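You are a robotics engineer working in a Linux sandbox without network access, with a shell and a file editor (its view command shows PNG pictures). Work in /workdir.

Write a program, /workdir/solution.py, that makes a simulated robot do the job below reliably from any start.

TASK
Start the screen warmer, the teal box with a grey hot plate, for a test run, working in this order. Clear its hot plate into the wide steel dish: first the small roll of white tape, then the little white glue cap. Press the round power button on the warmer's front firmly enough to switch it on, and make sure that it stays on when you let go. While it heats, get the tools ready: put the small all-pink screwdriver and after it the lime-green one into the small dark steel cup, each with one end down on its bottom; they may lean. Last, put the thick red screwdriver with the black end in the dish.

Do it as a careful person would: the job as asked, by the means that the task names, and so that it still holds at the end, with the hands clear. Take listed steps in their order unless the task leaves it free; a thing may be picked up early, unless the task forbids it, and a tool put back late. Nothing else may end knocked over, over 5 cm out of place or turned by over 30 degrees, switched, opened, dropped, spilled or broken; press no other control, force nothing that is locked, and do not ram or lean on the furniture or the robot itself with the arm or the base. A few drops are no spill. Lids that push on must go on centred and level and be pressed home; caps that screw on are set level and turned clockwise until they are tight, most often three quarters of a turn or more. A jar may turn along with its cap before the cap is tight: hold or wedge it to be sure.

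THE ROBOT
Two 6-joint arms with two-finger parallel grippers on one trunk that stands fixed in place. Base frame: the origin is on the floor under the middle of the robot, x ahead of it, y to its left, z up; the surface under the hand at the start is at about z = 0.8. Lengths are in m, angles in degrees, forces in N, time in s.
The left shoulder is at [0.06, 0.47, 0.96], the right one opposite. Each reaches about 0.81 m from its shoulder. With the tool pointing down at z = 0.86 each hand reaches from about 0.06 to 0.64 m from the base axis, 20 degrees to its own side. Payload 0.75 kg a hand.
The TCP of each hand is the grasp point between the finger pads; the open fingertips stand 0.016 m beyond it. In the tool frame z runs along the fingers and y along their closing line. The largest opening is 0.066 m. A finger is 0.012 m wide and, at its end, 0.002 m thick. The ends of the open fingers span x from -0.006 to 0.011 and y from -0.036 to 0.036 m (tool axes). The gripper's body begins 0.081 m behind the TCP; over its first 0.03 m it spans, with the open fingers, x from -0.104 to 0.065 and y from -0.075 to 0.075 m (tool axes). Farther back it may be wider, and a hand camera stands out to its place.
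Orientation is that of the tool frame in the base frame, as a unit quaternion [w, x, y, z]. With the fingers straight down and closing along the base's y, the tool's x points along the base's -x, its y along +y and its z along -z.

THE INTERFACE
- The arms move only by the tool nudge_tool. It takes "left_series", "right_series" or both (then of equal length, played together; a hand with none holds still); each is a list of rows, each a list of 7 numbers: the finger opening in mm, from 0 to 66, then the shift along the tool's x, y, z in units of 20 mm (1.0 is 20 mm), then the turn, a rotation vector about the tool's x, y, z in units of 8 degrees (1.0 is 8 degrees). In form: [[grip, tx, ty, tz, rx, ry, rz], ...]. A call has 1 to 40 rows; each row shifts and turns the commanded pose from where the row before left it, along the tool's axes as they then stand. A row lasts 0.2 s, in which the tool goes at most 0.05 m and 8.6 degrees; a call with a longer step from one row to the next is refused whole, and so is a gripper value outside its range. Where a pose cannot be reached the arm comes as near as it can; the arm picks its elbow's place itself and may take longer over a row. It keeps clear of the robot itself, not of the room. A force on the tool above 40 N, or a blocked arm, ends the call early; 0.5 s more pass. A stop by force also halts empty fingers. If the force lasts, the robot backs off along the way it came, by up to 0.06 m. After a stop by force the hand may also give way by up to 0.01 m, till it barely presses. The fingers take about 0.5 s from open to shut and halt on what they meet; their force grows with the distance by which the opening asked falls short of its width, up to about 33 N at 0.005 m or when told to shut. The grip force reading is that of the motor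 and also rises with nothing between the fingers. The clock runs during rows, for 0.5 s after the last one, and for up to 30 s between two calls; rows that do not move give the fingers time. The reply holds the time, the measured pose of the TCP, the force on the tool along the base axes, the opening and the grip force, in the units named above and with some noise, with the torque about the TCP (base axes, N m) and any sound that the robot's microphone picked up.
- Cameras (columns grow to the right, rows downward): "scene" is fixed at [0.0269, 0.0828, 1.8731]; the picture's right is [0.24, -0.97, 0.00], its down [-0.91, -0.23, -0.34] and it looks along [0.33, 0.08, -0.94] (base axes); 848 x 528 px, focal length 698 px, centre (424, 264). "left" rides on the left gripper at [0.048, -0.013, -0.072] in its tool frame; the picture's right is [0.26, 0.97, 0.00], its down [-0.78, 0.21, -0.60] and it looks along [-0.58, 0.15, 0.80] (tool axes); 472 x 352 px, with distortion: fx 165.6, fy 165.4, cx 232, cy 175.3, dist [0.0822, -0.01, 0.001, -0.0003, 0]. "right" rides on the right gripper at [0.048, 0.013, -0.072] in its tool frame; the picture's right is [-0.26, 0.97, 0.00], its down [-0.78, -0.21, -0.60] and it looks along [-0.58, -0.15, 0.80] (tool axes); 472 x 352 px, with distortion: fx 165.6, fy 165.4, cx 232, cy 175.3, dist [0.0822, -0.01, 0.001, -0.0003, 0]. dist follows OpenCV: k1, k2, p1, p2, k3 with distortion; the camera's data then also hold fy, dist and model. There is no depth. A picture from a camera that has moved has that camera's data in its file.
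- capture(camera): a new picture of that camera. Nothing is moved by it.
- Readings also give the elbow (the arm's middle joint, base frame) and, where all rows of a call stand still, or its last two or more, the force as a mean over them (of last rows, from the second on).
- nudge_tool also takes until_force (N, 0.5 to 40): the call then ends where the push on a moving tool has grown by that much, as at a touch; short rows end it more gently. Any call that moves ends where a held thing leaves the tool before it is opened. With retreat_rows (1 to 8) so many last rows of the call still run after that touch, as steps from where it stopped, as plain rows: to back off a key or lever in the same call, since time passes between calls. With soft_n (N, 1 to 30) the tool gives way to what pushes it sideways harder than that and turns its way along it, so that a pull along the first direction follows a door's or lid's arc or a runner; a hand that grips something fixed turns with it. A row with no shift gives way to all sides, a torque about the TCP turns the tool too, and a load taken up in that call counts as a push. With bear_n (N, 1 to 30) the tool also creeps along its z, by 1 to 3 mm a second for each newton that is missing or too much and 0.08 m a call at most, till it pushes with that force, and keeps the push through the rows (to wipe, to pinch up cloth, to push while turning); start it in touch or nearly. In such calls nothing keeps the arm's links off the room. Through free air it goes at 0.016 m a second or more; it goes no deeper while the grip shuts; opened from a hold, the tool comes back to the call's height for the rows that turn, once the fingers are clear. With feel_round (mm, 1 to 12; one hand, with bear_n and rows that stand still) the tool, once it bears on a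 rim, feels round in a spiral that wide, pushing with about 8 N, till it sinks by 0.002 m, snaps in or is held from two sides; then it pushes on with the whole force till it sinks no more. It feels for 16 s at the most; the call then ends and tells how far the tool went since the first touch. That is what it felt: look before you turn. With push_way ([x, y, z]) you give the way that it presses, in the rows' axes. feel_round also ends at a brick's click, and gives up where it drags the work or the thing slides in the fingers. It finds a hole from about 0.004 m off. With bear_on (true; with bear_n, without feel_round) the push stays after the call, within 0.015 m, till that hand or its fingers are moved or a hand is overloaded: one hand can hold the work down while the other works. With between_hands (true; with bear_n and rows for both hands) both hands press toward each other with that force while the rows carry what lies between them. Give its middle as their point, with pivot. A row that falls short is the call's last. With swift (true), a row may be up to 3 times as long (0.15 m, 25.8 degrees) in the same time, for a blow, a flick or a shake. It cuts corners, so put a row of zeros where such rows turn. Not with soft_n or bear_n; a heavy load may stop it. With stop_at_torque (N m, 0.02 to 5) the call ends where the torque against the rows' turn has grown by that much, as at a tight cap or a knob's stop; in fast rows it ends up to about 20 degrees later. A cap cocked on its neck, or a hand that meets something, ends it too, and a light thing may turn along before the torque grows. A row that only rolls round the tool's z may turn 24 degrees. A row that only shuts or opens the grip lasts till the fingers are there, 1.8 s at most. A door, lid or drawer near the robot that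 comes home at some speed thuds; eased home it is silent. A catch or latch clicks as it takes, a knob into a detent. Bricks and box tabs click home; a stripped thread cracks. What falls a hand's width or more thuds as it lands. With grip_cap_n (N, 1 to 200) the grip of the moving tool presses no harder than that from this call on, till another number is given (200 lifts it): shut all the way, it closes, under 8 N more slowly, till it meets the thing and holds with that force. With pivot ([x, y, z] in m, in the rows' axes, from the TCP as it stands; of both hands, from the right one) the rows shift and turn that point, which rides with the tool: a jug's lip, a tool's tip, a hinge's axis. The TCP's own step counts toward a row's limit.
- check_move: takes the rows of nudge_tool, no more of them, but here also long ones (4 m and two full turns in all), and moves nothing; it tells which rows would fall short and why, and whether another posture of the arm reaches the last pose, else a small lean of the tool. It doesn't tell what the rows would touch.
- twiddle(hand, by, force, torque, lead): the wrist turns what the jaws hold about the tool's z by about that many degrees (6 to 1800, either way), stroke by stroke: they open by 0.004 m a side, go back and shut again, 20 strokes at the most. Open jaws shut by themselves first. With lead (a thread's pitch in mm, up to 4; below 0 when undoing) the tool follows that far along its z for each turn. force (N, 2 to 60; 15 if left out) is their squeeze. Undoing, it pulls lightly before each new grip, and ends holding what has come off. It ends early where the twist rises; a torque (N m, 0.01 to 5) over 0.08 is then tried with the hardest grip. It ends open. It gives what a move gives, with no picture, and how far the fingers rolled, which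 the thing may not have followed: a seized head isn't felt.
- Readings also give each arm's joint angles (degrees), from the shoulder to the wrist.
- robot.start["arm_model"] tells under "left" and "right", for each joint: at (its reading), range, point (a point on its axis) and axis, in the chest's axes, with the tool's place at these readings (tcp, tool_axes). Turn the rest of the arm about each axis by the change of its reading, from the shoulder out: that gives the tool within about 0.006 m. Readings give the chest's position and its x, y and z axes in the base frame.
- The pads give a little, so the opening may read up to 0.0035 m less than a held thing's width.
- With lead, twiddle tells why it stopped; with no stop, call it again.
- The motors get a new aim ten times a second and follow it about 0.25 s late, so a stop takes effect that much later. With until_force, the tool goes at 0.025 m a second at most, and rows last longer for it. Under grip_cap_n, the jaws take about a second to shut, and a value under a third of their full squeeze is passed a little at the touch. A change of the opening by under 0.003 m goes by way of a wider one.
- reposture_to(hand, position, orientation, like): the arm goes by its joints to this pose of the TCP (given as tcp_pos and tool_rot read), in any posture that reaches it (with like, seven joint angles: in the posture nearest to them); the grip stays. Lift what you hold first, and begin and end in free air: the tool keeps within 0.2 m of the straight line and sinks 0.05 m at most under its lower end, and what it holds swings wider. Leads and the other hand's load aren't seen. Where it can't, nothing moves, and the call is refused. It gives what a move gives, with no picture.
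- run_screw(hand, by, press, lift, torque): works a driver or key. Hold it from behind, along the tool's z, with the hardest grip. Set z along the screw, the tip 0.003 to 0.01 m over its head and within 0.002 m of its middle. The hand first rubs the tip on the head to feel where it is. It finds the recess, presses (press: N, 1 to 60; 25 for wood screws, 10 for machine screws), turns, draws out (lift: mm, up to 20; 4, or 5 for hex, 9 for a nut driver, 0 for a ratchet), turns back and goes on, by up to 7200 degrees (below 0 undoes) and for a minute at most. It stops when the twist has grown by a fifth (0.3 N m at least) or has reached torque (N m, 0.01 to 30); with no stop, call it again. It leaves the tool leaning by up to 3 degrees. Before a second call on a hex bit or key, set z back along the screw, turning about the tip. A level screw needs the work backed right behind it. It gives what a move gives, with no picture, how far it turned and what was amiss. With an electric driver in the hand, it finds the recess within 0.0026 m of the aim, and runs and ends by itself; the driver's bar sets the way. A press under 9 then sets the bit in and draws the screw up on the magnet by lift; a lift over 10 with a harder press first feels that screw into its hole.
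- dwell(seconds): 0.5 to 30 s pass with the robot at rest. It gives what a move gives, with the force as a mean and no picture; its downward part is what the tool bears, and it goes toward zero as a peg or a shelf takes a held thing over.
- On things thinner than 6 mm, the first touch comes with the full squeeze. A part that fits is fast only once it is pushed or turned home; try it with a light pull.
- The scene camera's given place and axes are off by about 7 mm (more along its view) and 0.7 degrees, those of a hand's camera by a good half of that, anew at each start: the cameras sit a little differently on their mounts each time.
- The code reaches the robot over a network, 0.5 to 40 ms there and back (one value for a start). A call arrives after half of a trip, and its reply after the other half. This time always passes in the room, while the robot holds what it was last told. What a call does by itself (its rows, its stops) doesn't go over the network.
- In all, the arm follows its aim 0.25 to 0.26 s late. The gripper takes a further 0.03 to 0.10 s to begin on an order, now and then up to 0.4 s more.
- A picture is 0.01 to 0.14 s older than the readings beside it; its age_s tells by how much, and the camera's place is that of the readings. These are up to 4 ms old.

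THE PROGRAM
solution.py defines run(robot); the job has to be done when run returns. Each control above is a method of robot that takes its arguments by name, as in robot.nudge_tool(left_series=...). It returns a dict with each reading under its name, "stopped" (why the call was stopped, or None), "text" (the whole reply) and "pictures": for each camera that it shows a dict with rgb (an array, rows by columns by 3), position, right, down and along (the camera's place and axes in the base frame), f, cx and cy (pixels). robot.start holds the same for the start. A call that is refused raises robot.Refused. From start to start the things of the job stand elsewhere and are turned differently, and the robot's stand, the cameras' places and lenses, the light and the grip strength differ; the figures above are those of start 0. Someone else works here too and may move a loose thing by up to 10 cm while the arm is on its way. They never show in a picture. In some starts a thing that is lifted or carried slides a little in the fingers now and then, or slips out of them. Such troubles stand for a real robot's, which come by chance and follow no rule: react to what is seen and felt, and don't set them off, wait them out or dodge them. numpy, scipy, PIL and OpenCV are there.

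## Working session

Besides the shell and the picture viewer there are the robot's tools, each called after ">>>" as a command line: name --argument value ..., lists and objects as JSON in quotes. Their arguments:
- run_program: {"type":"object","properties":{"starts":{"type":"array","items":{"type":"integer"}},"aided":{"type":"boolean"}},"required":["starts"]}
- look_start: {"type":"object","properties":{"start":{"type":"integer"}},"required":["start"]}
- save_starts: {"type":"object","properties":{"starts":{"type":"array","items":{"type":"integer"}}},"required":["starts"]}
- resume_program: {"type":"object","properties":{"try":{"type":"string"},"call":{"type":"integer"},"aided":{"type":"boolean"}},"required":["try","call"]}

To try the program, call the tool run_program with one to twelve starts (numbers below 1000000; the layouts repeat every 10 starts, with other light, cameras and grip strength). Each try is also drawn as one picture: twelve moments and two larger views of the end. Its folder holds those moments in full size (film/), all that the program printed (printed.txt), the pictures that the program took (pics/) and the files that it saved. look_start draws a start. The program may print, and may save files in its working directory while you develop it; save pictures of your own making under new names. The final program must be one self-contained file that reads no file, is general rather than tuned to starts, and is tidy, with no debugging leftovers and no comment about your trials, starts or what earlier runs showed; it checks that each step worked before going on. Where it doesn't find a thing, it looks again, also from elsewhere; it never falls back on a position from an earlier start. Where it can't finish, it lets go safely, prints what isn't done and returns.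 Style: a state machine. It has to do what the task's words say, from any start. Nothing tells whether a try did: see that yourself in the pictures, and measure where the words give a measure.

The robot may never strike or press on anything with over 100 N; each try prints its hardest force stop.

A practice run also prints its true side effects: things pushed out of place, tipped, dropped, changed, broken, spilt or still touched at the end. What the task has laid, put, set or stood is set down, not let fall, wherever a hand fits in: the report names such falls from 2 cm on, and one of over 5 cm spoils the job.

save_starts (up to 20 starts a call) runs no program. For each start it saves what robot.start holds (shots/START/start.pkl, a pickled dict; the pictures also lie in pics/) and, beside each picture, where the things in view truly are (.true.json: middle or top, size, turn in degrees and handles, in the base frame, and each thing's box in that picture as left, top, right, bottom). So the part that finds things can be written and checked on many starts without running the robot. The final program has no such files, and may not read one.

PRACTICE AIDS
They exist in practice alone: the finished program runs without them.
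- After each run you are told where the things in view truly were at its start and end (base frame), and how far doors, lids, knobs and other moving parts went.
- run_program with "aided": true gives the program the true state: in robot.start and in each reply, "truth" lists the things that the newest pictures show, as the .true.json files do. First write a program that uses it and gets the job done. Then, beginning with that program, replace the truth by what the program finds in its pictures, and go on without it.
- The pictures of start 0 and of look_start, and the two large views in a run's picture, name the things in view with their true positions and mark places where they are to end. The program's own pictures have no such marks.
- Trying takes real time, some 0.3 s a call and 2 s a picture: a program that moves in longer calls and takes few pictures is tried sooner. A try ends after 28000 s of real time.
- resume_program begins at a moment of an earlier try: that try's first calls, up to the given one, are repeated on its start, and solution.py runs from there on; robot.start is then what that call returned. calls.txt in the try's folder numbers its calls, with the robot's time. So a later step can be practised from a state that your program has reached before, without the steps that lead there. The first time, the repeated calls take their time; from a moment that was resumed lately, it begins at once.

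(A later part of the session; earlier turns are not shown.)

```bash
cd /workdir && cat dev/src/08_plan.py
```

```text
# ---------------------------------------------------------------------------- planning

PAD_X = 3 * MM
CLUTTER = 15 * MM
HIGH_LEVEL = 0.22
HOVER = 55 * MM
GRASP_GAP = 14 * MM
RELEASE_GAP = 8 * MM
MOST_COST = 6.0


@dataclass
class Load:
    """A thing in the fingers, its pose in the tool frame, and the tool's as it was taken."""

    shape: Solid
    pose: np.ndarray
    taken_at: np.ndarray
    setbacks: int = 0


def shortfall(room, wanted):
    """Zero with as much room as is wanted, one with none, and more beyond that."""
    return np.maximum(1 - room / wanted, 0) ** 2


def backed(pose, distance):
    """The tool's pose after drawing back along the fingers."""
    return shifted(pose, -distance * pose[..., :3, 2])


@functools.lru_cache(maxsize=32)
def hand_skin(opening):
    """Points on the fingertips, on the rest of the fingers, and on the hand's body."""
    heights, widths, thickness = (np.array(c)[::-1] for c in zip(*FINGER_SECTIONS))
    z = FINGERTIP - np.array([0, 4, 8, 13, 18, 23, 28, 34, 41, 48, 55, 62, 72, 84]) * MM
    low, high, thick = (np.interp(z, heights, v) for v in (*widths.T, thickness))
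    fingers = np.concatenate([
        np.column_stack([low + share * (high - low), sign * (opening / 2 + out * thick), z])
        for share, out in ((0, 0), (1, 0), (0, 1), (0.5, 1), (1, 1))
        for sign in (-1, 1)
    ])
    body = np.concatenate([
        box_corners([np.linspace(a, b, int((b - a) / gap) + 2) for a, b in box])
        for box, gap in zip(HAND_BOXES, (0.03, 0.015, 0.04, 0.1))
    ])
    tips = fingers[:, 2] > FINGERTIP - 10 * MM
    return fingers[tips], fingers[~tips], body


def grip_width(shape, height):
    """The widest that the thing is between pads that are set at this height on its axis."""
    return 2 * np.max(shape.radius_at(np.add.outer(height, span(4 * MM, 2 * MM))), axis=-1)


class Planner:
    """Finds poses and paths for one arm among the things on the bench."""

    def __init__(self, arm, bench):
        self.arm = arm
        self.chain = arm.chain
        self.bench = bench

    def others(self, *shapes):
        return [shape for shape in self.bench.poses if shape not in shapes]

    def reaches(self, shape):
        return np.linalg.norm((self.bench.middle(shape) - self.chain.shoulder)[:2]) < 0.76

    def strain(self, poses):
        """The cost of poses near the arm's limits, or with a hand that doesn't point down."""
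        joints = self.chain.inverse(poses) - self.arm.offsets
        tilt = np.pi - lean_of(poses)
        cost = 2 * shortfall(self.chain.margin(joints) - 2 * DEG, 7 * DEG)
        cost += 2 * shortfall(self.chain.bend(joints) - 27 * DEG, EASY_BEND - 27 * DEG)
        cost += shortfall(85 * DEG - tilt, 30 * DEG)
        return np.max(cost + 0.03 * (tilt**2 + 0.3 * joints[..., 3] ** 2), axis=-1)

    def room(self, poses, opening, without=None):
        """How much room the hand has at each pose; only the fingertips may near the ground."""
        bench, shapes = self.bench, self.others(without)
        tips, fingers, body = (carry(poses, skin) for skin in hand_skin(round(opening, 3)))
        return np.min([
            bench.distance(tips, self.others(without, WARMER)),
            np.min(tips[..., 2] - bench.ground(tips), axis=-1) * 3 + 8 * MM,
            bench.distance(fingers, shapes),
            bench.distance(body, shapes) - 4 * MM,
            body[..., 2].min(axis=-1) - bench.table - CLUTTER,
        ], axis=0)

    def crowding(self, poses, opening, without=None, wanted=9 * MM):
        return 2 * shortfall(self.room(poses, opening, without).min(axis=-1), wanted)

    def free_room(self, poses, opening):
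        """How far the hand and its load are from the things and from the table's clutter."""
        arm = self.arm
        skin = list(hand_skin(round(opening, 3)))
        if arm.load:
            skin.append(carry(arm.load.pose, arm.load.shape.skin))
        points = carry(poses, np.concatenate(skin))
        above = points[..., 2].min(axis=-1) - self.bench.table - CLUTTER
        return np.minimum(above, self.bench.distance(points, self.others()))

    @staticmethod
    def choose(rough, fine, bounds, start=None):
        """The values within the bounds at which both costs together are least, and that sum.

        The rough cost is cheap, and sifts many random trials before the fine one is taken.
        """
        low, high = np.transpose(bounds)

        def score(shares):
            values = low + np.clip(shares, 0, 1) * (high - low)
            outside = np.sum(np.abs(shares - np.clip(shares, 0, 1)), axis=1)
            return -(rough(values) + fine(values) + outside)

        shares = np.random.default_rng(0).random((500 * len(low) ** 2, len(low)))
        shares = shares[np.argsort(rough(low + shares * (high - low)))[: 100 * len(low)]]
        starts = list(shares[np.argsort(-score(shares))[: len(low)]])
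        if start is not None:
            starts.append((start - low) / np.maximum(high - low, 1e-9))
        for spread, rounds, kept in ((0.07, 1, 3), (0.03, 2, 1)):
            climbs = [maximise(score, s, spread, rounds * len(low), count=48) for s in starts]
            climbs.sort(key=lambda climb: -climb[1])
            starts = [shares for shares, _ in climbs[:kept]]
        shares, best = climbs[0]
        return low + np.clip(shares, 0, 1) * (high - low), -best

    def route(self, goal, high):
        """Sets of joint angles that lead up, across and down to the goal.

        A high route clears whatever may stand on the bench, a low one the known things.
        """
        ends = np.array([self.arm.pose, goal])
        first, last = self.arm.joints, self.chain.inverse(goal)
        bends = np.minimum(self.chain.bend(np.array([first, last])), EASY_BEND)
        lowest = ends[:, 2, 3].min()
        if high:
            lowest = self.bench.table + HIGH_LEVEL + FINGERTIP
        routes = []
        for height in lowest + np.array([0, 0.03, 0.06, 0.1, 0.15]):
            raised = shifted(ends, np.maximum(height - ends[:, 2:3, 3], 0) * UP)
            raised = self.chain.drawn_in(raised, bends)
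            limits = self.chain.limits + np.outer((1, 0.5, 3, 1, 3, 1), (6 * DEG, -6 * DEG))
            waypoints = np.array([*np.clip(self.chain.inverse(raised), *limits.T), last])
            poses = self.chain.forward(joint_path([first, *waypoints], 16))
            room = self.free_room(poses, self.arm.opening)
            # Close to either end, the route need not have more room than that end has.
            apart = np.linalg.norm(poses[:, None, :3, 3] - ends[:, :3, 3], axis=2)
            wanted = np.min(np.minimum(room[[0, -1]] - 3 * MM + 0.25 * apart, 0.035), axis=1)
            routes.append((min(np.min(room - wanted), 0), waypoints))
            if routes[-1][0] == 0:
                break
        spare, waypoints = max(routes, key=lambda route: route[0])
        if spare < -0.02:
            raise Setback(f"no clear way for the {self.arm.side} arm")
        return waypoints

    def viewpoint(self, target, distance, sight):
        """A pose from which the hand camera sees the target, about along this sight line."""
        camera = np.array([0.048, -0.013 * self.arm.outward, -0.072])
        # The line of sight passes the fingertips, and stays beside what they hold.
        ahead = unit([-0.2, (-0.3 if self.arm.load else 0.12) * self.arm.outward, 1])

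        def poses(values):
            axes = tool_axes(values[:, 0], values[:, 1])
            offset = np.einsum("nij,nj->ni", axes, camera + values[:, 2:] * ahead)
            return make_pose(target - offset, axes)

        def rough(values):
            pose = poses(values)
            askew = np.sum((pose[:, :3, :3] @ ahead - sight) ** 2, axis=1)
            return self.strain(pose[:, None]) + 2 * askew + (values[:, 2] / distance - 1) ** 2

        def fine(values):
            opening = self.arm.opening if self.arm.load else FULL_OPENING
            return 3 * shortfall(self.free_room(poses(values), opening), 0.035)

        bounds = [(-np.pi, np.pi), (-40 * DEG, 60 * DEG), (distance, distance + 0.15)]
        values, cost = self.choose(rough, fine, bounds)
        return poses(values[None])[0], cost

    def press(self, button):
        """A pose that has the shut fingertips on the button."""
        def poses(values):
            axes = tool_axes(heading_of(-button[:3, 2]) + values[:, 0], values[:, 1])
            pose = make_pose(button[:3, 3] - axes @ TIP, axes)
            return np.stack([shifted(pose, d * button[:3, 2]) for d in (0.0, 0.03)], axis=1)

        values, cost = self.choose(
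            lambda values: self.strain(poses(values)) + values[:, 0] ** 2,
            lambda values: self.crowding(poses(values), 0.0, wanted=12 * MM),
            np.array([(-30, 30), (35, 65)]) * DEG,
        )
        return poses(values[None])[0, 0], cost


class Transfer:
    """How an arm takes a thing and sets it into a vessel.

    A grasp is given by the pads' height on the thing's axis, the fingers' angle to that
    axis and their roll about it; with a flip the hand is turned half round. A placement
    is given by the place of the thing's lower end in the vessel, the heading and lean of
    its axis, and the hand's roll about it.
    """

    def __init__(self, planner, thing, vessel, flip):
        self.planner = planner
        self.bench = planner.bench
        self.thing = thing
        self.vessel = vessel
        self.flip = rotation(flip * np.pi * UP)
        self.grasp = self.placement = None
        self.upright = not thing.slender and lean_of(self.bench.poses[thing]) < 45 * DEG

    def grasp_bounds(self):
        heights = self.thing.balance + np.array([-0.18, 0.18]) * self.thing.length
        angles, rolls = ((0, 60), (-180, 180)) if self.upright else ((35, 145), (-40, 40))
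        return np.array([heights, np.multiply(angles, DEG), np.multiply(rolls, DEG)])

    def placement_bounds(self):
        leans, rolls = ((0, 0), (0, 0)) if self.upright else ((90, 90), (-60, 60))
        if self.thing.slender:
            leans = (10, 50) if self.vessel is CUP else (92, 108)
        floor = (-self.vessel.floor_radius, self.vessel.floor_radius)
        return np.vstack([floor, floor, np.array([(-180, 180), leans, rolls]) * DEG])

    def opening(self, gap):
        return float(grip_width(self.thing, self.thing.balance)) + gap

    def grasp_poses(self, grasps):
        """Tool poses that reach as far round the thing as the ground under it allows."""
        thing, pose = self.thing, self.bench.poses[self.thing]
        height, angle, roll = grasps.T
        axes = pose[:3, :3] @ tool_axes(roll, angle) @ self.flip
        tool = make_pose(carry(pose, height[:, None] * UP) - axes @ (PAD_X, 0, FINGERTIP), axes)
        tips = carry(tool, hand_skin(round(self.opening(GRASP_GAP), 3))[0])
        spare = tips[..., 2].min(axis=1) - carry(pose, thing.skin)[:, 2].min() - 2 * MM
        depth = np.minimum(spare / np.maximum(-axes[:, 2, 2], 0.3), min(thing.radius, 9 * MM))
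        return backed(tool, -depth[:, None]), depth

    def grasp_pose(self):
        return self.grasp_poses(self.grasp[None])[0][0]

    def held(self, tools, grasps):
        """The thing's poses in the tool frame, rolled so that their y axes lie along the tool's."""
        pose = self.bench.poses[self.thing] @ make_pose(np.zeros(3), rotation(grasps[:, 2:] * UP))
        return np.linalg.inv(tools) @ pose

    def placed(self, placements):
        """The thing's poses from where it is set down up to where it enters the vessel."""
        vessel, (heading, lean, roll) = self.vessel, placements[:, 2:].T
        floor = vessel.floor + 2 * MM
        offset = np.column_stack([placements[:, :2], np.full(len(placements), floor)])
        pose = resting(self.thing, self.bench.middle(vessel) + offset, heading, lean)
        pose = pose @ make_pose(np.zeros(3), rotation(roll[:, None] * UP))
        entry = (vessel.length / 2 - vessel.floor + 25 * MM) * UP
        if vessel is CUP:
            entry = entry - offset * (1, 1, 0)
        return np.stack([shifted(pose, s * entry) for s in (0, 0.25, 0.6, 1)], axis=1)

    def place_stops(self, placements, held):
        """The tool's poses from where it lets go up to the vessel's mouth, then two on its way out.

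        The fingers leave the cup along their own line, lest they lift what stands in it.
        """
        tools = self.placed(placements) @ np.linalg.inv(held)[..., None, :, :]
        way_out = unit(UP * (1.0 if self.vessel is DISH else 0.15) - tools[:, :1, :3, 2])
        return np.hstack([tools, *(shifted(tools[:, :1], d * way_out) for d in (0.025, 0.05))])

    def stops(self, held):
        return self.place_stops(self.placement[None], held)[0]

    def wall_room(self, points):
        return self.vessel.room_inside(self.bench.local(self.vessel, points)).min(axis=-1)

    def rough_placing(self, placements, held):
        thing, vessel = self.thing, self.vessel
        pose = self.placed(placements)[:, 0]
        spine = carry(pose, thing.spine)
        cost = shortfall(self.wall_room(spine), 6 * MM) + 0.3 * placements[:, 4] ** 2
        cost += self.planner.strain(self.place_stops(placements, held)[:, [0, 3]])
        dish = self.bench.middle(DISH)
        if not thing.slender:
            # Small things keep to one half of the dish and leave the other to a long one.
            sideways = np.cross(UP, unit(dish - self.planner.chain.shoulder))
            return cost + 1.5 * shortfall(placements[:, :2] @ sideways[:2], thing.radius + 0.025)
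        if vessel is CUP:
            # A lean to the front suits both arms, but must not bar the way to the dish.
            cost += 0.15 * (1 - np.cos(placements[:, 2]))
            cost += shortfall(np.linalg.norm((spine[:, -1] - dish)[:, :2], axis=1) - 0.12, 0.1)
        else:
            cost += np.sum((pose[:, :2, 3] - dish[:2]) ** 2, axis=1) / 0.04**2
        # The lower the thing's weight is let go of, the less it has left to fall.
        rise = (pose[:, 2, 3] + thing.balance * pose[:, 2, 2]) - self.bench.middle(vessel)[2]
        return cost + 30 * (rise - vessel.floor - (0.05 if vessel is CUP else 0.02))

    def fine_placing(self, placements, held):
        bench, thing, vessel = self.bench, self.thing, self.vessel
        others = self.planner.others(thing, vessel)
        skin = carry(self.placed(placements), thing.skin)
        cost = 2 * shortfall(self.wall_room(skin[:, :3]).min(axis=1), 6 * MM)
        # Nothing else may be in its way, nor under it, where it could come to rest on it.
        floor = bench.middle(vessel)[2] + vessel.floor
        sunk = [skin[:, :1] - s * (skin[:, :1, :, 2:] - floor) * UP for s in (0.2, 0.4, 0.6, 0.8)]
        apart = bench.distance(np.concatenate([skin, *sunk], axis=1), others).min(axis=1)
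        stops = self.place_stops(placements, held)
        cost += self.planner.crowding(stops, self.opening(RELEASE_GAP), thing)
        return cost + 1.5 * shortfall(apart, 6 * MM)

    def plan(self):
        """Chooses the grasp and the placement together; gives their cost."""
        thing, planner = self.thing, self.planner

        def rough(values):
            tools, depth = self.grasp_poses(values[:, :3])
            cost = planner.strain(np.stack([tools, backed(tools, HOVER)], axis=1))
            cost += 2 * shortfall(depth, min(thing.radius, 7 * MM)) + 3 * tools[:, 2, 1] ** 2
            cost += 3 * ((values[:, 0] - thing.balance) / thing.length) ** 2
            return cost + self.rough_placing(values[:, 3:], self.held(tools, values[:, :3]))

        def fine(values):
            tools = self.grasp_poses(values[:, :3])[0]
            stops = np.stack([backed(tools, s * HOVER) for s in (0, 0.4, 1)], axis=1)
            cost = planner.crowding(stops, self.opening(GRASP_GAP), thing)
            return cost + self.fine_placing(values[:, 3:], self.held(tools, values[:, :3]))

        bounds = np.vstack([self.grasp_bounds(), self.placement_bounds()])
        values, cost = planner.choose(rough, fine, bounds)
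        self.grasp, self.placement = values[:3], values[3:]
        return cost

    def placing_cost(self, held):
        placement = self.placement[None]
        return (self.rough_placing(placement, held) + self.fine_placing(placement, held))[0]

    def replan(self, held):
        """Chooses the placement anew for the thing as it sits in the hand; gives its cost."""
        self.placement, cost = self.planner.choose(
            lambda values: self.rough_placing(values, held),
            lambda values: self.fine_placing(values, held),
            self.placement_bounds(), start=self.placement,
        )
        return cost
```

```bash
cd /workdir && cat dev/src/09_scout.py dev/src/10_job.py
```

```text
# ---------------------------------------------------------------------------- scouting

# Stations, as in Arm.station. The tour shows the bench with the wrist in many postures.
PARKING = (65, 0.24, 0.28, 0, 0)
TOUR = (
    (25, 0.30, 0.28, 0, 0),
    (15, 0.38, 0.24, -50, 10),
    (-10, 0.30, 0.32, 45, -10),
    (-25, 0.42, 0.23, -90, 0),
    (-30, 0.40, 0.23, -150, 0),
    (-40, 0.36, 0.25, 60, 15),
    (-45, 0.52, 0.22, 0, 25),
    (-55, 0.42, 0.23, -45, -15),
)
TEXTURED_AREA = np.array([[0.2, -0.8], [1.1, 1.0]])


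class Scout:
    """Leads the hands about the bench and keeps track of the things with the cameras."""

    def __init__(self, rig):
        self.rig = rig
        self.bench = Bench()
        self.planners = {arm: Planner(arm, self.bench) for arm in rig.arms.values()}
        self.arm = rig.arms["right"]

    def move(self, arm, goal):
        far = np.linalg.norm(difference(goal, arm.pose)[:2]) > 0.2
        arm.swing(self.planners[arm].route(goal, high=far and not arm.load))
        dbg('moved', arm.side, goal[:3, 3], difference(goal, arm.pose) / ([MM] * 3 + [DEG] * 3))

    def park(self, but=None):
        """Takes the arms out of the scene camera's sight and out of each other's way."""
        for arm in sorted(self.planners, key=lambda arm: arm is not self.arm):
            station = arm.station(*PARKING)
            if arm is not but and np.linalg.norm(difference(station, arm.pose)[:3]) > 0.05:
                self.move(arm, station)

    def travel(self, arm, goal):
        """Makes this arm the working one, and takes its hand to the goal."""
        self.park(but=arm)
        self.arm = arm
        self.move(arm, goal)

    def look(self, camera=None):
        """A view, by default from the working hand, with the load masked as well."""
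        view, load = self.rig.look(camera or self.arm.side), self.arm.load
        if load:
            view.hide(carry(self.arm.pose @ load.pose, load.shape.hull), margin=4)
        return view

    def overview(self):
        self.park()
        return self.look("scene")

    def tour(self):
        views = []
        for arm in reversed(self.planners):
            for station in TOUR:
                self.travel(arm, arm.station(*station))
                views.append(self.look())
        return views

    def survey(self):
        """Calibrates the robot and notes where the things are."""
        bench = self.bench
        for arm in self.planners:
            arm.fold()
        bench.first_view = self.overview()
        views = [bench.first_view, *self.tour()]
        self.rig.calibration.fit(views, TEXTURED_AREA)
        bench.table = self.rig.calibration.table - 2 * MM
        holders = [WARMER, DISH, CUP]
        for shape in holders + [PINK, GREEN, RED]:
            pose, _ = bench.match(shape, views[:1])
            if pose is None or not bench.update(shape, views, pose[:3, 3], reach=0.01):
                bench.update(shape, views)
        bottoms = [bench.middle(s)[2] - s.length / 2 for s in holders if s in bench.poses]
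        bench.table = np.median(bottoms + [bench.table])
        dbg('table', bench.table, self.rig.calibration.table)
        if WARMER in bench.poses:
            views = self.scan_plate()
            for shape in (TAPE, CAP):
                bench.note(shape, *bench.match_on(shape, WARMER, views))

    def go_and_look(self, target, distance, turn, slant):
        """A view of the target from the robot's side, or from so far round and so aslant."""
        options = []
        for arm in sorted(self.planners, key=lambda arm: arm is not self.arm):
            sight = tool_axes(heading_of(target - arm.chain.shoulder) + turn, slant)[:, 2]
            options.append((*self.planners[arm].viewpoint(target, distance, sight), arm))
            if arm.load or options[-1][1] < 0.8:
                break
        pose, cost, arm = min(options, key=lambda option: option[1])
        dbg('viewpoint', arm.side, round(cost, 2), pose[:3, 3], pose[:3, 2])
        if cost > MOST_COST:
            raise Setback("no hand can get near enough to look")
        self.travel(arm, pose)
        if not arm.load and arm.grip < FULL_OPENING:
            arm.set_grip(FULL_OPENING)
        return self.look()

    def inspect(self, target, size):
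        """Close views of a place from two sides."""
        turns = np.array([-50, 50]) * DEG
        return [self.go_and_look(target, 0.13 + size, turn, 33 * DEG) for turn in turns]

    def scan_plate(self):
        """Close views of the hot plate's four quarters; its glare differs in each."""
        quarters = WARMER.PLATE * [(0.5, -0.5, 1), (0.5, 0.5, 1), (-0.5, 0.5, 1), (-0.5, -0.5, 1)]
        places, turns = carry(self.bench.poses[WARMER], quarters), (-50, -20, 20, 50)
        return [self.go_and_look(p, 0.16, t * DEG, 30 * DEG) for p, t in zip(places, turns)]

    def leads(self, shape):
        """Poses at which the shape may be, from ever wider searches."""
        bench = self.bench
        yield bench.poses.get(shape)
        if shape in (TAPE, CAP) and WARMER in bench.poses:
            yield bench.match_on(shape, WARMER, self.scan_plate())[0]
        centre = bench.middle(shape) if shape in bench.poses else None
        views = [self.overview()]
        for wider in (False, True):
            views += self.tour() if wider else []
            pose, quality = bench.match(shape, views, None if wider else centre, reach=0.3)
            if quality > 0.7 * shape.least_merit:
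                yield pose

    def find(self, shape):
        """Locates the shape, looking farther afield if need be; gives the close views of it."""
        size = max(shape.radius, shape.length / 2)
        for pose in self.leads(shape):
            views = []
            while pose is not None and len(views) < 4:
                place = pose[:3, 3]
                views += self.inspect(place, size)
                pose, quality = self.bench.match(shape, [*views, self.look("scene")], place)
                if pose is not None and np.linalg.norm(pose[:3, 3] - place) < 0.025:
                    break
            if views and self.bench.note(shape, pose, quality):
                return views
        raise Setback(f"the {shape.name} is not to be seen")

    def require(self, *shapes):
        """Finds those of the shapes whose places are unknown or in doubt."""
        for shape in shapes:
            if not self.bench.knows(shape):
                self.find(shape)

    def confirm(self, vessel):
        """Makes sure from close by where a vessel stands, and how its contents lie."""
        bench, moved = self.bench, False
        for _ in range(3):
            place = bench.middle(vessel)
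            view = self.go_and_look(place, 0.13 + vessel.radius, 0.0, 30 * DEG)
            views = [view, self.look("scene")]
            if bench.follow(vessel, [view]):
                for thing in bench.contents(vessel) if moved else ():
                    bench.update(thing, views, bench.middle(vessel), vessel.radius)
                return
            moved = bench.update(vessel, views, place)
            if not moved:
                break
        bench.doubted.add(vessel)
        raise Setback(f"the {vessel.name} is no longer where it was")

    def refresh(self):
        """Looks from above for things that have left their places."""
        view = self.look("scene")
        for shape in (WARMER, DISH, CUP, PINK, GREEN, RED):
            if shape in self.bench.poses and self.bench.gone(shape, view):
                self.bench.update(shape, [view], self.bench.middle(shape))

    def find_button(self):
        """The button's pose, and a view of the warmer's front."""
        warmer = self.bench.poses[WARMER]
        front = carry(warmer, WARMER.BODY[:1, None] * np.eye(3)[:1])[0]
        turn = heading_of(-warmer[:3, 0]) - heading_of(front - self.arm.chain.shoulder)
        views = [self.go_and_look(front, 0.16, turn, 55 * DEG)]
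        button, _ = self.bench.match_button(views)
        between = carry(button, Button.DISPLAY.mean(axis=0, keepdims=True) / 2)[0]
        turn = heading_of(-warmer[:3, 0]) - heading_of(between - self.arm.chain.shoulder)
        views.append(self.go_and_look(between, 0.12, turn, 55 * DEG))
        button, quality = self.bench.match_button(views)
        dbg('button', quality, button[:3, 3], [v.index for v in views])
        _STASH.append((BUTTON.name, button, quality, [v.index for v in views]))
        if quality < BUTTON.least_merit:
            raise Setback("the power button is not to be seen")
        return button, views[-1]

    def check_load(self):
        """Makes sure that the hand still has its load; gives how far that has slid in it."""
        arm, load = self.arm, self.arm.load
        if not arm.holds():
            raise Setback(f"the {load.shape.name} slipped out of the fingers")
        if load.shape is CAP:
            return 0.0  # The fingers hide too much of it to tell.
        tool, before = arm.pose, carry(load.pose, load.shape.hull)
        pose, quality = match_load(load.shape, tool, load.pose, self.rig.look(arm.side))
        dbg('load', load.shape.name, round(quality, 2), arm.opening, difference(np.linalg.inv(tool) @ pose, load.pose) / ([MM] * 3 + [DEG] * 3), len(_VIEWS) - 1)
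        _STASH.append((load.shape.name, pose, quality, [len(_VIEWS) - 1]))
        if quality >= 0.85 * load.shape.least_merit:
            load.pose = np.linalg.inv(tool) @ pose
        return np.linalg.norm(carry(load.pose, load.shape.hull) - before, axis=1).max()


# ----------------------------------------------------------------------------- the job

Errand = collections.namedtuple("Errand", "words thing vessel")
ERRANDS = (
    Errand("put the tape roll in the dish", TAPE, DISH),
    Errand("put the glue cap in the dish", CAP, DISH),
    Errand("switch the warmer on", BUTTON, None),
    Errand("put the pink screwdriver in the cup", PINK, CUP),
    Errand("put the lime-green screwdriver in the cup", GREEN, CUP),
    Errand("put the red screwdriver in the dish", RED, DISH),
)
SWITCHING = ERRANDS[2]
MOST_SETBACKS = 7


class State(enum.Enum):
    SURVEY = enum.auto()
    NEXT = enum.auto()
    FIND = enum.auto()
    PICK = enum.auto()
    CARRY = enum.auto()
    PUT = enum.auto()
    CHECK = enum.auto()
    PRESS = enum.auto()
    REVIEW = enum.auto()
    RECOVER = enum.auto()
    PUT_BACK = enum.auto()
    FINISH = enum.auto()
    DONE = enum.auto()


class Job:
    """The state machine. Each state is a method of the same name that gives the next one."""

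    def __init__(self, robot):
        self.rig = Rig(robot)
        self.scout = Scout(self.rig)
        self.bench = self.scout.bench
        self.surveyed = False
        self.done = set()
        self.errand = ERRANDS[0]
        self.setbacks = collections.Counter()
        self.transfer = None

    @property
    def arm(self):
        return self.scout.arm

    def undone(self):
        return [errand for errand in ERRANDS if errand not in self.done]

    def run(self):
        state = State.SURVEY
        while state is not State.DONE and self.setbacks[self.errand] < MOST_SETBACKS + 5:
            dbg('=====', state.name, self.errand.thing.name)
            try:
                state = getattr(self, state.name.lower())()
            except (Setback, self.rig.robot.Refused) as trouble:
                print(f"Setback while trying to {self.errand.words}: {trouble}")
                dbg('SETBACK', trouble)
                self.setbacks[self.errand] += 1
                state = State.RECOVER
        undone = "; ".join(errand.words for errand in self.undone())
        print(f"Not done: {undone}." if undone else "The job is done.")

    def survey(self):
        self.scout.survey()
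        self.surveyed = True
        return State.NEXT

    def next(self):
        """Takes up the first errand that is not done."""
        self.errand = (self.undone() or [self.errand])[0]
        if self.setbacks[self.errand] >= MOST_SETBACKS:
            return State.FINISH
        if not self.surveyed:
            return State.SURVEY
        if not self.undone():
            return State.REVIEW
        self.scout.refresh()
        return State.PRESS if self.errand is SWITCHING else State.FIND

    def find(self):
        """Locates the thing, its vessel, and what may be in the hand's way."""
        _, thing, vessel = self.errand
        self.scout.require(WARMER, DISH, vessel, *{CAP} - {thing})
        self.scout.find(thing)
        return State.CHECK if self.bench.rests_in(thing, vessel) else State.PICK

    def plan(self):
        """The easiest transfer of the thing that either arm can make."""
        _, thing, vessel = self.errand
        transfers = [
            Transfer(planner, thing, vessel, flip)
            for planner in self.scout.planners.values() if planner.reaches(thing)
            for flip in (0, 1)
        ]
        costs = [transfer.plan() for transfer in transfers]
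        dbg('plans', np.round(costs, 2))
        if min(costs, default=np.inf) > MOST_COST:
            raise Setback(f"no hand can take the {thing.name} to the {vessel.name}")
        return transfers[np.argmin(costs)]

    def pick(self):
        """Closes in on the thing under the hand camera's eye, grips it and lifts it."""
        thing = self.errand.thing
        transfer = self.transfer = self.plan()
        dbg('grasp', transfer.grasp / (MM, DEG, DEG), 'place', transfer.placement / (MM, MM, DEG, DEG, DEG))
        arm = transfer.planner.arm
        self.scout.travel(arm, backed(transfer.grasp_pose(), HOVER))
        arm.set_grip(transfer.opening(GRASP_GAP))
        for distance in (HOVER, 0.4 * HOVER):
            arm.steer(backed(transfer.grasp_pose(), distance), tries=1)
            if not self.bench.follow(thing, [self.scout.look()]):
                raise Setback(f"the {thing.name} is no longer where it was")
        for distance in (0.2 * HOVER, 0.0):
            if arm.steer(backed(transfer.grasp_pose(), distance), 0.025, tries=2) > 5 * MM:
                raise Setback(f"the fingers met something above the {thing.name}")
        arm.set_grip(0.0, grip_cap_n=25 if thing.slender else 15)
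        dbg('gripped', arm.opening, transfer.opening(0), arm.reading('grip_force'))
        if not 0.55 * transfer.opening(0) < arm.opening < transfer.opening(4 * MM):
            self.bench.doubted.add(thing)
            raise Setback(f"the fingers missed the {thing.name}")
        held = transfer.held(arm.pose[None], transfer.grasp[None])[0]
        held[1, 3] = 0
        arm.load = Load(thing, held, arm.pose)
        del self.bench.poses[thing]
        arm.rise(0.035)
        return State.CARRY

    def carry(self):
        self.scout.check_load()
        self.scout.confirm(self.errand.vessel)
        return State.PUT

    def put(self):
        """Lowers the load onto the vessel's bottom and lets go of it there."""
        arm, transfer, (_, thing, vessel) = self.arm, self.transfer, self.errand
        for _ in range(3):
            cost = transfer.replan(arm.load.pose)
            dbg('replan', round(cost, 2), transfer.placement / (MM, MM, DEG, DEG, DEG))
            if cost > MOST_COST:
                raise Setback(f"there is no room for the {thing.name} in the {vessel.name}")
            self.scout.travel(arm, transfer.stops(arm.load.pose)[3])
            slid = self.scout.check_load()
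            if slid < 8 * MM and transfer.placing_cost(arm.load.pose) < cost + 0.5:
                break
        if self.bench.gone(vessel, self.scout.look()):
            raise Setback(f"the {vessel.name} is no longer where it was")
        bottom, low, high, mouth, _, away = transfer.stops(arm.load.pose)
        for stop in (mouth, high, low):
            if arm.steer(stop, 0.03) > 7 * MM:
                raise Setback(f"the {thing.name} met something on its way down")
        arm.steer(bottom, 0.02, tries=1)
        self.release(away[:3, 3] - bottom[:3, 3])
        return State.CHECK

    def release(self, way_out):
        """Lets go of the load and draws the fingers back from it."""
        arm, load = self.arm, self.arm.load
        self.bench.poses[load.shape] = arm.pose @ load.pose
        self.bench.doubted.add(load.shape)
        _STASH.append((load.shape.name, arm.pose @ load.pose, -1, []))
        arm.load = None
        arm.set_grip(self.transfer.opening(RELEASE_GAP))
        arm.shift(way_out, 0.03)

    def verify(self, vessel, expected):
        """Looks into the vessel; of these errands, those whose things rest in it are done."""
        bench = self.bench
        views = self.scout.find(vessel)
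        for errand in expected:
            seen = bench.update(errand.thing, views, bench.middle(vessel), vessel.radius)
            dbg('CHECK', errand.thing.name, seen, bench.rests_in(errand.thing, vessel))
            if seen and bench.rests_in(errand.thing, vessel):
                self.done.add(errand)
            else:
                self.done.discard(errand)

    def check(self):
        """Makes sure that the thing is in its vessel, and that the earlier ones still are."""
        vessel = self.errand.vessel
        expected = [e for e in ERRANDS if e.vessel is vessel and e in {self.errand, *self.done}]
        self.verify(vessel, expected)
        for errand in expected:
            if errand not in self.done:
                raise Setback(f"the {errand.thing.name} is not seen resting in the {vessel.name}")
        return State.NEXT

    def push(self, button):
        """Presses the button in short steps until it clicks, and then right home."""
        arm, inward = self.arm, -button[:3, 2]
        touch, cost = self.scout.planners[arm].press(button)
        if cost > MOST_COST:
            raise Setback("no finger can get at the power button")
        self.scout.travel(arm, shifted(touch, -0.03 * inward))
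        arm.set_grip(0.0, grip_cap_n=10)
        for distance in (0.016, 0.006):
            arm.steer(shifted(touch, -distance * inward), 0.03)
        for _ in range(8):
            error = difference(touch, arm.pose)[:3]
            arm.shift((error - inward * (error @ inward)) / 2 + 1.5 * MM * inward)
            dbg('push', difference(arm.pose, touch)[:3] / MM, arm.reading('force'))
            if "click" in str(self.rig.readings.get("heard")):
                break
        arm.shift(3.5 * MM * inward)
        dbg('push home', difference(arm.pose, touch)[:3] / MM, arm.reading('force'))
        arm.shift(-0.035 * inward)

    def press(self):
        """Switches the warmer on, unless its display shows that it is on already."""
        self.scout.require(WARMER)
        button, view = self.scout.find_button()
        if not display_lit(button, view):
            self.done.discard(SWITCHING)
            viewpoint = self.arm.pose
            self.push(button)
            self.scout.travel(self.arm, viewpoint)
            self.arm.set_grip(FULL_OPENING)
            self.rig.pause(2)
            if not display_lit(button, self.scout.look()):
                raise Setback("the warmer did not stay on")
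        self.done.add(SWITCHING)
        return State.NEXT

    def review(self):
        """Makes sure that what was done before the last errand still holds."""
        self.verify(CUP, [errand for errand in ERRANDS if errand.vessel is CUP])
        self.press()
        if self.undone():
            raise Setback("an earlier step no longer holds")
        return State.FINISH

    def recover(self):
        """Takes stock of what the hand holds, and gets it clear."""
        arm = self.arm
        self.rig.pause(1)
        if arm.load and not arm.holds():
            self.bench.poses[arm.load.shape] = pose = arm.pose @ arm.load.pose
            pose[2, 3] = self.bench.ground(pose[None, :3, 3])[0] + arm.load.shape.radius
            self.bench.doubted.add(arm.load.shape)
            arm.load = None
        if not arm.load:
            arm.set_grip(max(arm.grip, arm.opening + RELEASE_GAP * (arm.grip == 0)))
            arm.shift(0.015 * unit(UP - arm.pose[:3, 2]))
            arm.rise(0.04)
            return State.NEXT
        arm.load.setbacks += 1
        arm.rise(0.04)
        retry = arm.load.setbacks == 1 and self.setbacks[self.errand] < MOST_SETBACKS
        return State.CARRY if retry and self.bench.knows(self.errand.vessel) else State.PUT_BACK

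    def put_back(self):
        """Sets the load down where it was taken from."""
        arm = self.arm
        self.scout.travel(arm, shifted(arm.load.taken_at, 0.04 * UP))
        arm.steer(shifted(arm.load.taken_at, 2 * MM * UP), 0.03, tries=1)
        self.release(0.04 * unit(UP - arm.pose[:3, 2]))
        return State.NEXT

    def finish(self):
        self.scout.park()
        return State.DONE


def run(robot):
    Job(robot).run()
```

```bash
cd /workdir && cat dev/rec.py dev/lib.py dev/tplan.py dev/sum.sh dev/show.sh dev/sub.py; ls runs
```

```text
# ---- development only
import pickle as _pickle, time as _time, traceback as _tb, builtins as _bi
_DBG=open('dbg.txt','w'); _STASH=[]; _CLOCK=[0,0]
def dbg(*a):
    with np.printoptions(suppress=True,precision=4,linewidth=220): _bi.print(f'[{_CLOCK[0]} {_CLOCK[1]:.0f}s]',*a,file=_DBG,flush=True)
def dbg_match(shape,holder,matches,views):
    pose,q=max(matches,key=lambda m:m[1]); _STASH.append((shape.name,pose,q,[v.index for v in views]))
    dbg('match',shape.name,'on',holder and holder.name,round(q,2),None if pose is None else (pose[:3,3],pose[:3,2].round(2)),[v.index for v in views][-4:])
class _Rec:
    def __init__(s,r): s.r=r; s.start=r.start; s.Refused=r.Refused; s.calls=[]
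    def __getattr__(s,n):
        def f(**k):
            out=getattr(s.r,n)(**k); _CLOCK[0]+=1; _CLOCK[1]=out.get('clock',_CLOCK[1])
            s.calls.append((n,k,{a:b for a,b in out.items() if a!='pictures'}))
            if out['stopped']: dbg('STOPPED',n,out['stopped'])
            extra=[l for l in out['text'].split('\n') if 'sound' in l or 'heard' in l or 'micro' in l]
            if extra: dbg('SOUND',extra)
            return out
        return f
_VIEWS=[]
_look=Rig.look
def _look2(self,camera,*a,**k):
    v=_look(self,camera,*a,**k)
    _VIEWS.append(dict(call=_CLOCK[0],cam=camera,view=v,readings={a:b for a,b in self.readings.items() if a not in('pictures','text','arm_model')},cal=self.calibration.values.copy()))
    v.index=len(_VIEWS)-1
    return v
Rig.look=_look2
_run=run
def run(robot):
    r=_Rec(robot); t=_time.process_time()
    try: _run(r)
    except BaseException:
        dbg(_tb.format_exc()); raise
    finally:
        dbg('cpu',_time.process_time()-t)
        vs=[]
        for x in _VIEWS:
            d={k:v for k,v in x['view'].__dict__.items() if k in('camera','rgb','read_pose','pose','focal','centre','distortion','joints','index')}
            d['clear']=np.packbits(x['view'].clear>0.5); vs.append(dict(x,view=d))
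        _pickle.dump(dict(start={k:v for k,v in robot.start.items() if k!='pictures'},calls=r.calls,views=vs,stash=_STASH),open('log.pkl','wb'))
import glob,pickle,sys,json
sys.path.insert(0,'/workdir/dev')
from mont import mont,wr
for f in sorted(glob.glob('/workdir/dev/src/*.py')): exec(compile(open(f).read(),f,'exec'))
np.set_printoptions(suppress=True,precision=4,linewidth=200)
def dbg(*a): pass
dbg_match=dbg; _STASH=[]; _VIEWS=[]
def load(run):
    d=pickle.load(open(glob.glob(f'/workdir/runs/{run}*/log.pkl')[0],'rb')); vs=[]
    for x in d['views']:
        v=View.__new__(View); v.__dict__.update(x['view']); h,w=v.rgb.shape[:2]
        v.clear=np.unpackbits(v.clear)[:h*w].reshape(h,w).astype(np.float32); v.readings=x['readings']; v.call=x['call']; v.cal=x['cal']; vs.append(v)
    class Rb: start=d['start']
    rig=Rig(Rb); rig.calibration.values=vs[-1].cal.copy() if vs else 0
    for v in vs: v.pose=rig.calibration.camera_pose(v)
    return d,vs,rig
def shown(v,gamma=0.8):
    im=(255*(v.rgb/255.)**gamma).astype(np.uint8); e=cv2.morphologyEx((v.clear>0.5).astype(np.uint8),cv2.MORPH_GRADIENT,np.ones((2,2)))>0; im[e]=(255,0,255); return im
def dots(im,v,P,col=(0,255,0),s=1):
    for u in v.project(np.reshape(P,(-1,3))):
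        if u[0]>-500: cv2.circle(im,(int(round((u[0]+.5)*s-.5)),int(round((u[1]+.5)*s-.5))),1,col,-1)
    return im
def plane(v,o,a,b,w,h,res,tick=10,gamma=0.7):
    u,t=np.meshgrid(np.arange(-w/2,w/2,res),np.arange(-h/2,h/2,res)); P=np.array(o)+u[...,None]*np.array(a)+t[...,None]*np.array(b)
    uv=v.project(P).astype(np.float32); im=cv2.remap(v.rgb,uv[...,0],uv[...,1],cv2.INTER_CUBIC)
    im=(255*(im/255.)**gamma).astype(np.uint8)
    if tick:
      for i in range(-20,21):
        for j in range(-20,21):
            cv2.circle(im,(int(round((w/2+i*tick/1000)/res)),int(round((h/2+j*tick/1000)/res))),2 if i==0 or j==0 else 1,(0,255,255) if i and j else (255,255,0),-1)
    return im
def handpose(rig,v,side):
    rig.readings=v.readings; return rig.arms[side].pose
exec(open('/workdir/dev/lib.py').read())
exec(open('/workdir/dev/pt.py').read())
import time
d,vs,rig=load('005')
def report(T):
    P=T.planner; tools,depth=T.grasp_poses(T.grasp[None]); held=T.held(tools,T.grasp[None]); st=T.place_stops(T.placement[None],held)[0]
    def o(p): return f'tilt {180-lean_of(p)/DEG:.0f} zhead {heading_of(p[:3,2])/DEG:.0f} xhead {heading_of(-p[:3,0])/DEG:.0f} yslope {np.arcsin(p[2,1])/DEG:.0f} m {P.chain.margin(P.chain.inverse(p))/DEG:.0f}'
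    print('   grasp s',round((T.grasp[0]+T.thing.length/2)*1e3),'ang',round(T.grasp[1]/DEG),'depth',(depth*1e3).round(1),o(tools[0]),'room',(P.room(tools,T.opening(GRASP_GAP),T.thing)*1e3).round(),end='')
    print('   place',(T.placement*[1e3,1e3,57.3,57.3,57.3]).round(),o(st[0]),'room',(P.room(st,T.opening(RELEASE_GAP),T.thing)*1e3).round(),'m',round((P.chain.margin(P.chain.inverse(st))/DEG).min()),end='')
    pl=T.placed(T.placement[None])[0,0]; sk=carry(pl,T.thing.skin)
    print('   wall',round(T.bench.distance(sk,[T.vessel])*1e3),'others',round(T.bench.distance(sk,P.others(T.thing,T.vessel))*1e3))
    return pl
if __name__=='__main__':
  for s in map(int,sys.argv[1:]):
    B=Bench(); B.poses=nominal(s); del B.poses[BUTTON]; print('start',s,B.middle(CUP))
    if s!=int(sys.argv[1]): B.poses.update(keep)
    for th,ve,side in [(TAPE,DISH,'left'),(CAP,DISH,'left'),(PINK,CUP,'right'),(GREEN,CUP,'left'),(RED,DISH,'left')][0 if s==int(sys.argv[1]) else 2:]:
        t=time.process_time(); Ts=[Transfer(Planner(rig.arms[side],B),th,ve,f) for f in (0,1)]; c=[T.plan() for T in Ts]; T=Ts[np.argmin(c)]; print(th.name,np.round(c,2),f'{time.process_time()-t:.1f}s',end='')
        B.poses[th]=report(T)
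    keep={k:B.poses[k] for k in (TAPE,CAP)}
#!/bin/bash
# usage: sum.sh RUNPREFIX ; one line of key numbers per start
for d in /workdir/runs/$1*; do python3 - $d <<'P'
import sys,re
d=sys.argv[1]; L=open(d+'/dbg.txt').read().split('\n'); o={}
for l in L:
    m=re.match(r'\[(\d+) \d+s\] (load|follow|in place|replan|plans|button|gone\?)\s*(.*)',l)
    if not m: continue
    k,r=m.group(2),m.group(3)
    if k=='plans': v=min(map(float,re.findall(r'[\d.]+',r))); n=''
    else:
        n=re.match(r'[a-z\- ]*',r).group(0).strip(); v=float(re.search(r'-?\d+\.\d+',r).group(0)); n={'steel dish':'dish','steel cup':'cup'}.get(n,n[:4])
    o.setdefault(k,{}).setdefault(n,[]).append(v)
print(d.split('/')[-1],[l for l in L if 'cpu' in l])
for k in o:
    print('  ',k,*( [f'{n}:{min(v):.2f}' for n,v in o[k].items()] if k not in('plans','replan') else [f'{x:.1f}' for x in o[k]['']]))
print('  ',*[l[:110] for l in L if 'SETBACK' in l or 'Traceback' in l],sep='\n    ')
P
done
#!/bin/bash
# usage: show.sh run [from_call [to_call]]
f=$(ls /workdir/runs/$1*/dbg.txt | head -1)
awk -v a=${2:-40} -v b=${3:-99999} '{n=substr($1,2)+0} n>=a && n<=b' $f | sed -e 's/array(//g; s/  */ /g; s/\[ /[/g; s/ \]/]/g; s/; the commanded pose.*//; s/nudge_tool stopped//' -e 's/\(\.[0-9][0-9][0-9]\)[0-9]*/\1/g' | grep -v -E "${4:-XXXX}" | cut -c1-170
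def sub(f,a,b,n=1):
    import glob
    p=glob.glob('/workdir/dev/src/'+f+'*')[0]; s=open(p).read(); assert s.count(a)==n,(f,a,s.count(a)); open(p,'w').write(s.replace(a,b))
002_start0
003_start1
003_start2
003_start3
004_start4
005_start5
006_start0
007_start0
007_start1
008_start0
008_start1
009_start0
009_start1
009_start2
010_start2
010_start3
010_start4
010_start5
011_start2
012_start2
012_start4
013_start13
013_start6
013_start7
013_start8
013_start9
```

```bash
cd /workdir && dev/show.sh 013_start6 0 99999 'step|moved|viewpoint' | awk '/FIND lime/{f=1} f' | head -50; dev/show.sh 013_start6 0 99999 'step|moved|viewpoint' | grep -E "table|match" | head -40
```

```text
[190 414s] ===== FIND lime-green screwdriver
[197 440s] match lime-green screwdriver on None 0.54 ([0.379, 0.234, 0.803]), [-0.8 , -0.6 , 0.03])) [66, 67, 68]
[197 440s] in place lime-green screwdriver 0.58 [0.290 -1.5 -5.080]
[197 440s] ===== PICK lime-green screwdriver
[197 440s] plans [7.96 7.98]
[197 440s] SETBACK no hand can take the lime-green screwdriver to the steel cup
[197 440s] ===== RECOVER lime-green screwdriver
[202 456s] ===== NEXT lime-green screwdriver
[203 456s] gone? screen warmer 0.68 69
[203 456s] gone? steel dish 0.49 69
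[203 456s] gone? lime-green screwdriver 0.46 69
[203 456s] gone? red screwdriver 0.32 69
[203 456s] ===== FIND lime-green screwdriver
[210 481s] match lime-green screwdriver on None 0.53 ([0.379, 0.234, 0.803]), [-0.8 , -0.59, 0.03])) [70, 71, 72]
[210 481s] in place lime-green screwdriver 0.59 [-0.051 0.054 -0.782]
[210 481s] ===== PICK lime-green screwdriver
[210 481s] plans [9.98 9.99]
[210 481s] SETBACK no hand can take the lime-green screwdriver to the steel cup
[210 481s] ===== RECOVER lime-green screwdriver
[215 496s] ===== NEXT lime-green screwdriver
[216 496s] gone? screen warmer 0.68 73
[216 496s] gone? steel dish 0.49 73
[216 496s] gone? pink screwdriver 0.3 73
[216 496s] match pink screwdriver on steel cup 0.38 ([0.329, 0.093, 0.858]), [-0.18, 0.22, 0.96])) [73]
[216 496s] in place pink screwdriver 0.34 [-0.396 1.299 -0.325]
[216 496s] gone? lime-green screwdriver 0.47 73
[216 496s] gone? red screwdriver 0.32 73
[216 496s] ===== FIND lime-green screwdriver
[223 521s] match lime-green screwdriver on None 0.54 ([0.379, 0.234 , 0.803]), [-0.8 , -0.59, 0.03])) [74, 75, 76]
[223 521s] in place lime-green screwdriver 0.59 [0.049 -0.040 0.269]
[223 521s] ===== PICK lime-green screwdriver
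[223 521s] plans [9.73 9.77]
[223 521s] SETBACK no hand can take the lime-green screwdriver to the steel cup
[223 521s] ===== RECOVER lime-green screwdriver
[228 537s] ===== NEXT lime-green screwdriver
[229 537s] gone? screen warmer 0.68 77
[229 537s] gone? steel dish 0.49 77
[229 537s] gone? lime-green screwdriver 0.47 77
[229 537s] gone? red screwdriver 0.32 77
[229 537s] ===== FIND lime-green screwdriver
[236 561s] match lime-green screwdriver on None 0.54 ([0.379, 0.234, 0.803]), [-0.8 , -0.6 , 0.03])) [78, 79, 80]
[236 561s] in place lime-green screwdriver 0.6 [-0.012 0.137 -0.156]
[236 561s] ===== PICK lime-green screwdriver
[236 561s] plans [9.71 9.76]
[236 561s] SETBACK no hand can take the lime-green screwdriver to the steel cup
[236 561s] ===== RECOVER lime-green screwdriver
[241 577s] ===== NEXT lime-green screwdriver
[242 577s] gone? screen warmer 0.68 81
[242 577s] gone? steel dish 0.49 81
[242 577s] gone? lime-green screwdriver 0.47 81
[36 84s] match screen warmer on None 0.68 ([0.389, 0.653, 0.846]), [-0., -0., 1.])) [0]
[36 84s] match screen warmer on None 0.72 ([0.39 , 0.653, 0.842]), [-0., -0., 1.])) [13, 14, 15, 16]
[36 84s] match steel dish on None 0.48 ([0.600, -0.016, 0.821]), [0., 0., 1.])) [0]
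[36 84s] match steel dish on None 0.51 ([0.601, -0.016, 0.821]), [0., 0., 1.])) [13, 14, 15, 16]
[36 84s] match steel cup on None 0.47 ([0.340, 0.090, 0.826]), [0., 0., 1.])) [0]
[36 84s] match steel cup on None 0.5 ([0.340, 0.089, 0.825]), [0., 0., 1.])) [13, 14, 15, 16]
[36 84s] match pink screwdriver on None 0.49 ([0.506, -0.225, 0.807]), [0.08, 0.99, 0.07])) [0]
[36 84s] match pink screwdriver on screen warmer 0.0 None [0]
[36 84s] match pink screwdriver on steel dish 0.0 None [0]
[36 84s] match pink screwdriver on steel cup 0.0 None [0]
[36 84s] match pink screwdriver on None 0.58 ([0.505, -0.228, 0.808]), [0.13, 0.99, -0.01])) [13, 14, 15, 16]
[36 84s] match lime-green screwdriver on None 0.46 ([0.378, 0.237, 0.810]), [-0.8 , -0.6 , 0.05])) [0]
[36 84s] match lime-green screwdriver on screen warmer 0.0 None [0]
[36 84s] match lime-green screwdriver on steel dish 0.0 None [0]
[36 84s] match lime-green screwdriver on steel cup 0.0 None [0]
[36 84s] match lime-green screwdriver on None 0.61 ([0.379, 0.236, 0.806]), [-0.8 , -0.6 , 0.04])) [13, 14, 15, 16]
[36 84s] match red screwdriver on None 0.32 ([0.495, 0.168, 0.808]), [-0.97, 0.24, 0.05])) [0]
[36 84s] match red screwdriver on screen warmer 0.0 None [0]
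[36 84s] match red screwdriver on steel dish 0.0 None [0]
[36 84s] match red screwdriver on steel cup 0.0 None [0]
[36 84s] match red screwdriver on None 0.45 ([0.495, 0.168, 0.807]), [-0.97, 0.22, 0.02])) [13, 14, 15, 16]
[36 84s] table 0.800 0.801
[44 121s] match tape roll on screen warmer 0.58 ([0.426, 0.584, 0.891]), [0., 0., 1.])) [17, 18, 19, 20]
[44 121s] match glue cap on screen warmer 0.54 ([0.356, 0.584, 0.894]), [0., 0., 1.])) [17, 18, 19, 20]
[50 137s] match tape roll on screen warmer 0.49 ([0.426, 0.585, 0.891]), [0., 0., 1.])) [22, 23, 24]
[87 215s] match steel dish on None 0.54 ([0.599, -0.014, 0.822]), [0., 0., 1.])) [32, 33, 34]
[87 215s] match tape roll on steel dish 0.57 ([0.597, 0.002, 0.822]), [0., 0., 1.])) [32, 33]
[93 229s] match glue cap on screen warmer 0.53 ([0.356, 0.584, 0.895]), [0., 0., 1.])) [36, 37, 38]
[126 301s] match steel dish on None 0.54 ([0.599, -0.015, 0.822]), [0., 0., 1.])) [44, 45, 46]
[126 301s] match tape roll on steel dish 0.58 ([0.595, 0.002, 0.821]), [0., 0., 1.])) [44, 45]
[126 301s] match glue cap on steel dish 0.55 ([0.631, 0.010, 0.826]), [0., 0., 1.])) [44, 45]
[153 357s] match pink screwdriver on None 0.61 ([0.505, -0.227, 0.807]), [0.13, 0.99, -0.02])) [52, 53, 54]
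[189 414s] match steel cup on None 0.48 ([0.341, 0.088, 0.823]), [0., 0., 1.])) [62, 63, 64]
[189 414s] match pink screwdriver on steel cup 0.59 ([0.358, 0.091, 0.844]), [0.63, 0.22, 0.75])) [62, 63]
[197 440s] match lime-green screwdriver on None 0.54 ([0.379, 0.234, 0.803]), [-0.8 , -0.6 , 0.03])) [66, 67, 68]
[210 481s] match lime-green screwdriver on None 0.53 ([0.379, 0.234, 0.803]), [-0.8 , -0.59, 0.03])) [70, 71, 72]
[216 496s] match pink screwdriver on steel cup 0.38 ([0.329, 0.093, 0.858]), [-0.18, 0.22, 0.96])) [73]
[223 521s] match lime-green screwdriver on None 0.54 ([0.379, 0.234 , 0.803]), [-0.8 , -0.59, 0.03])) [74, 75, 76]
[236 561s] match lime-green screwdriver on None 0.54 ([0.379, 0.234, 0.803]), [-0.8 , -0.6 , 0.03])) [78, 79, 80]
[249 602s] match lime-green screwdriver on None 0.54 ([0.379, 0.234, 0.802]), [-0.8 , -0.6 , 0.03])) [82, 83, 84]
```

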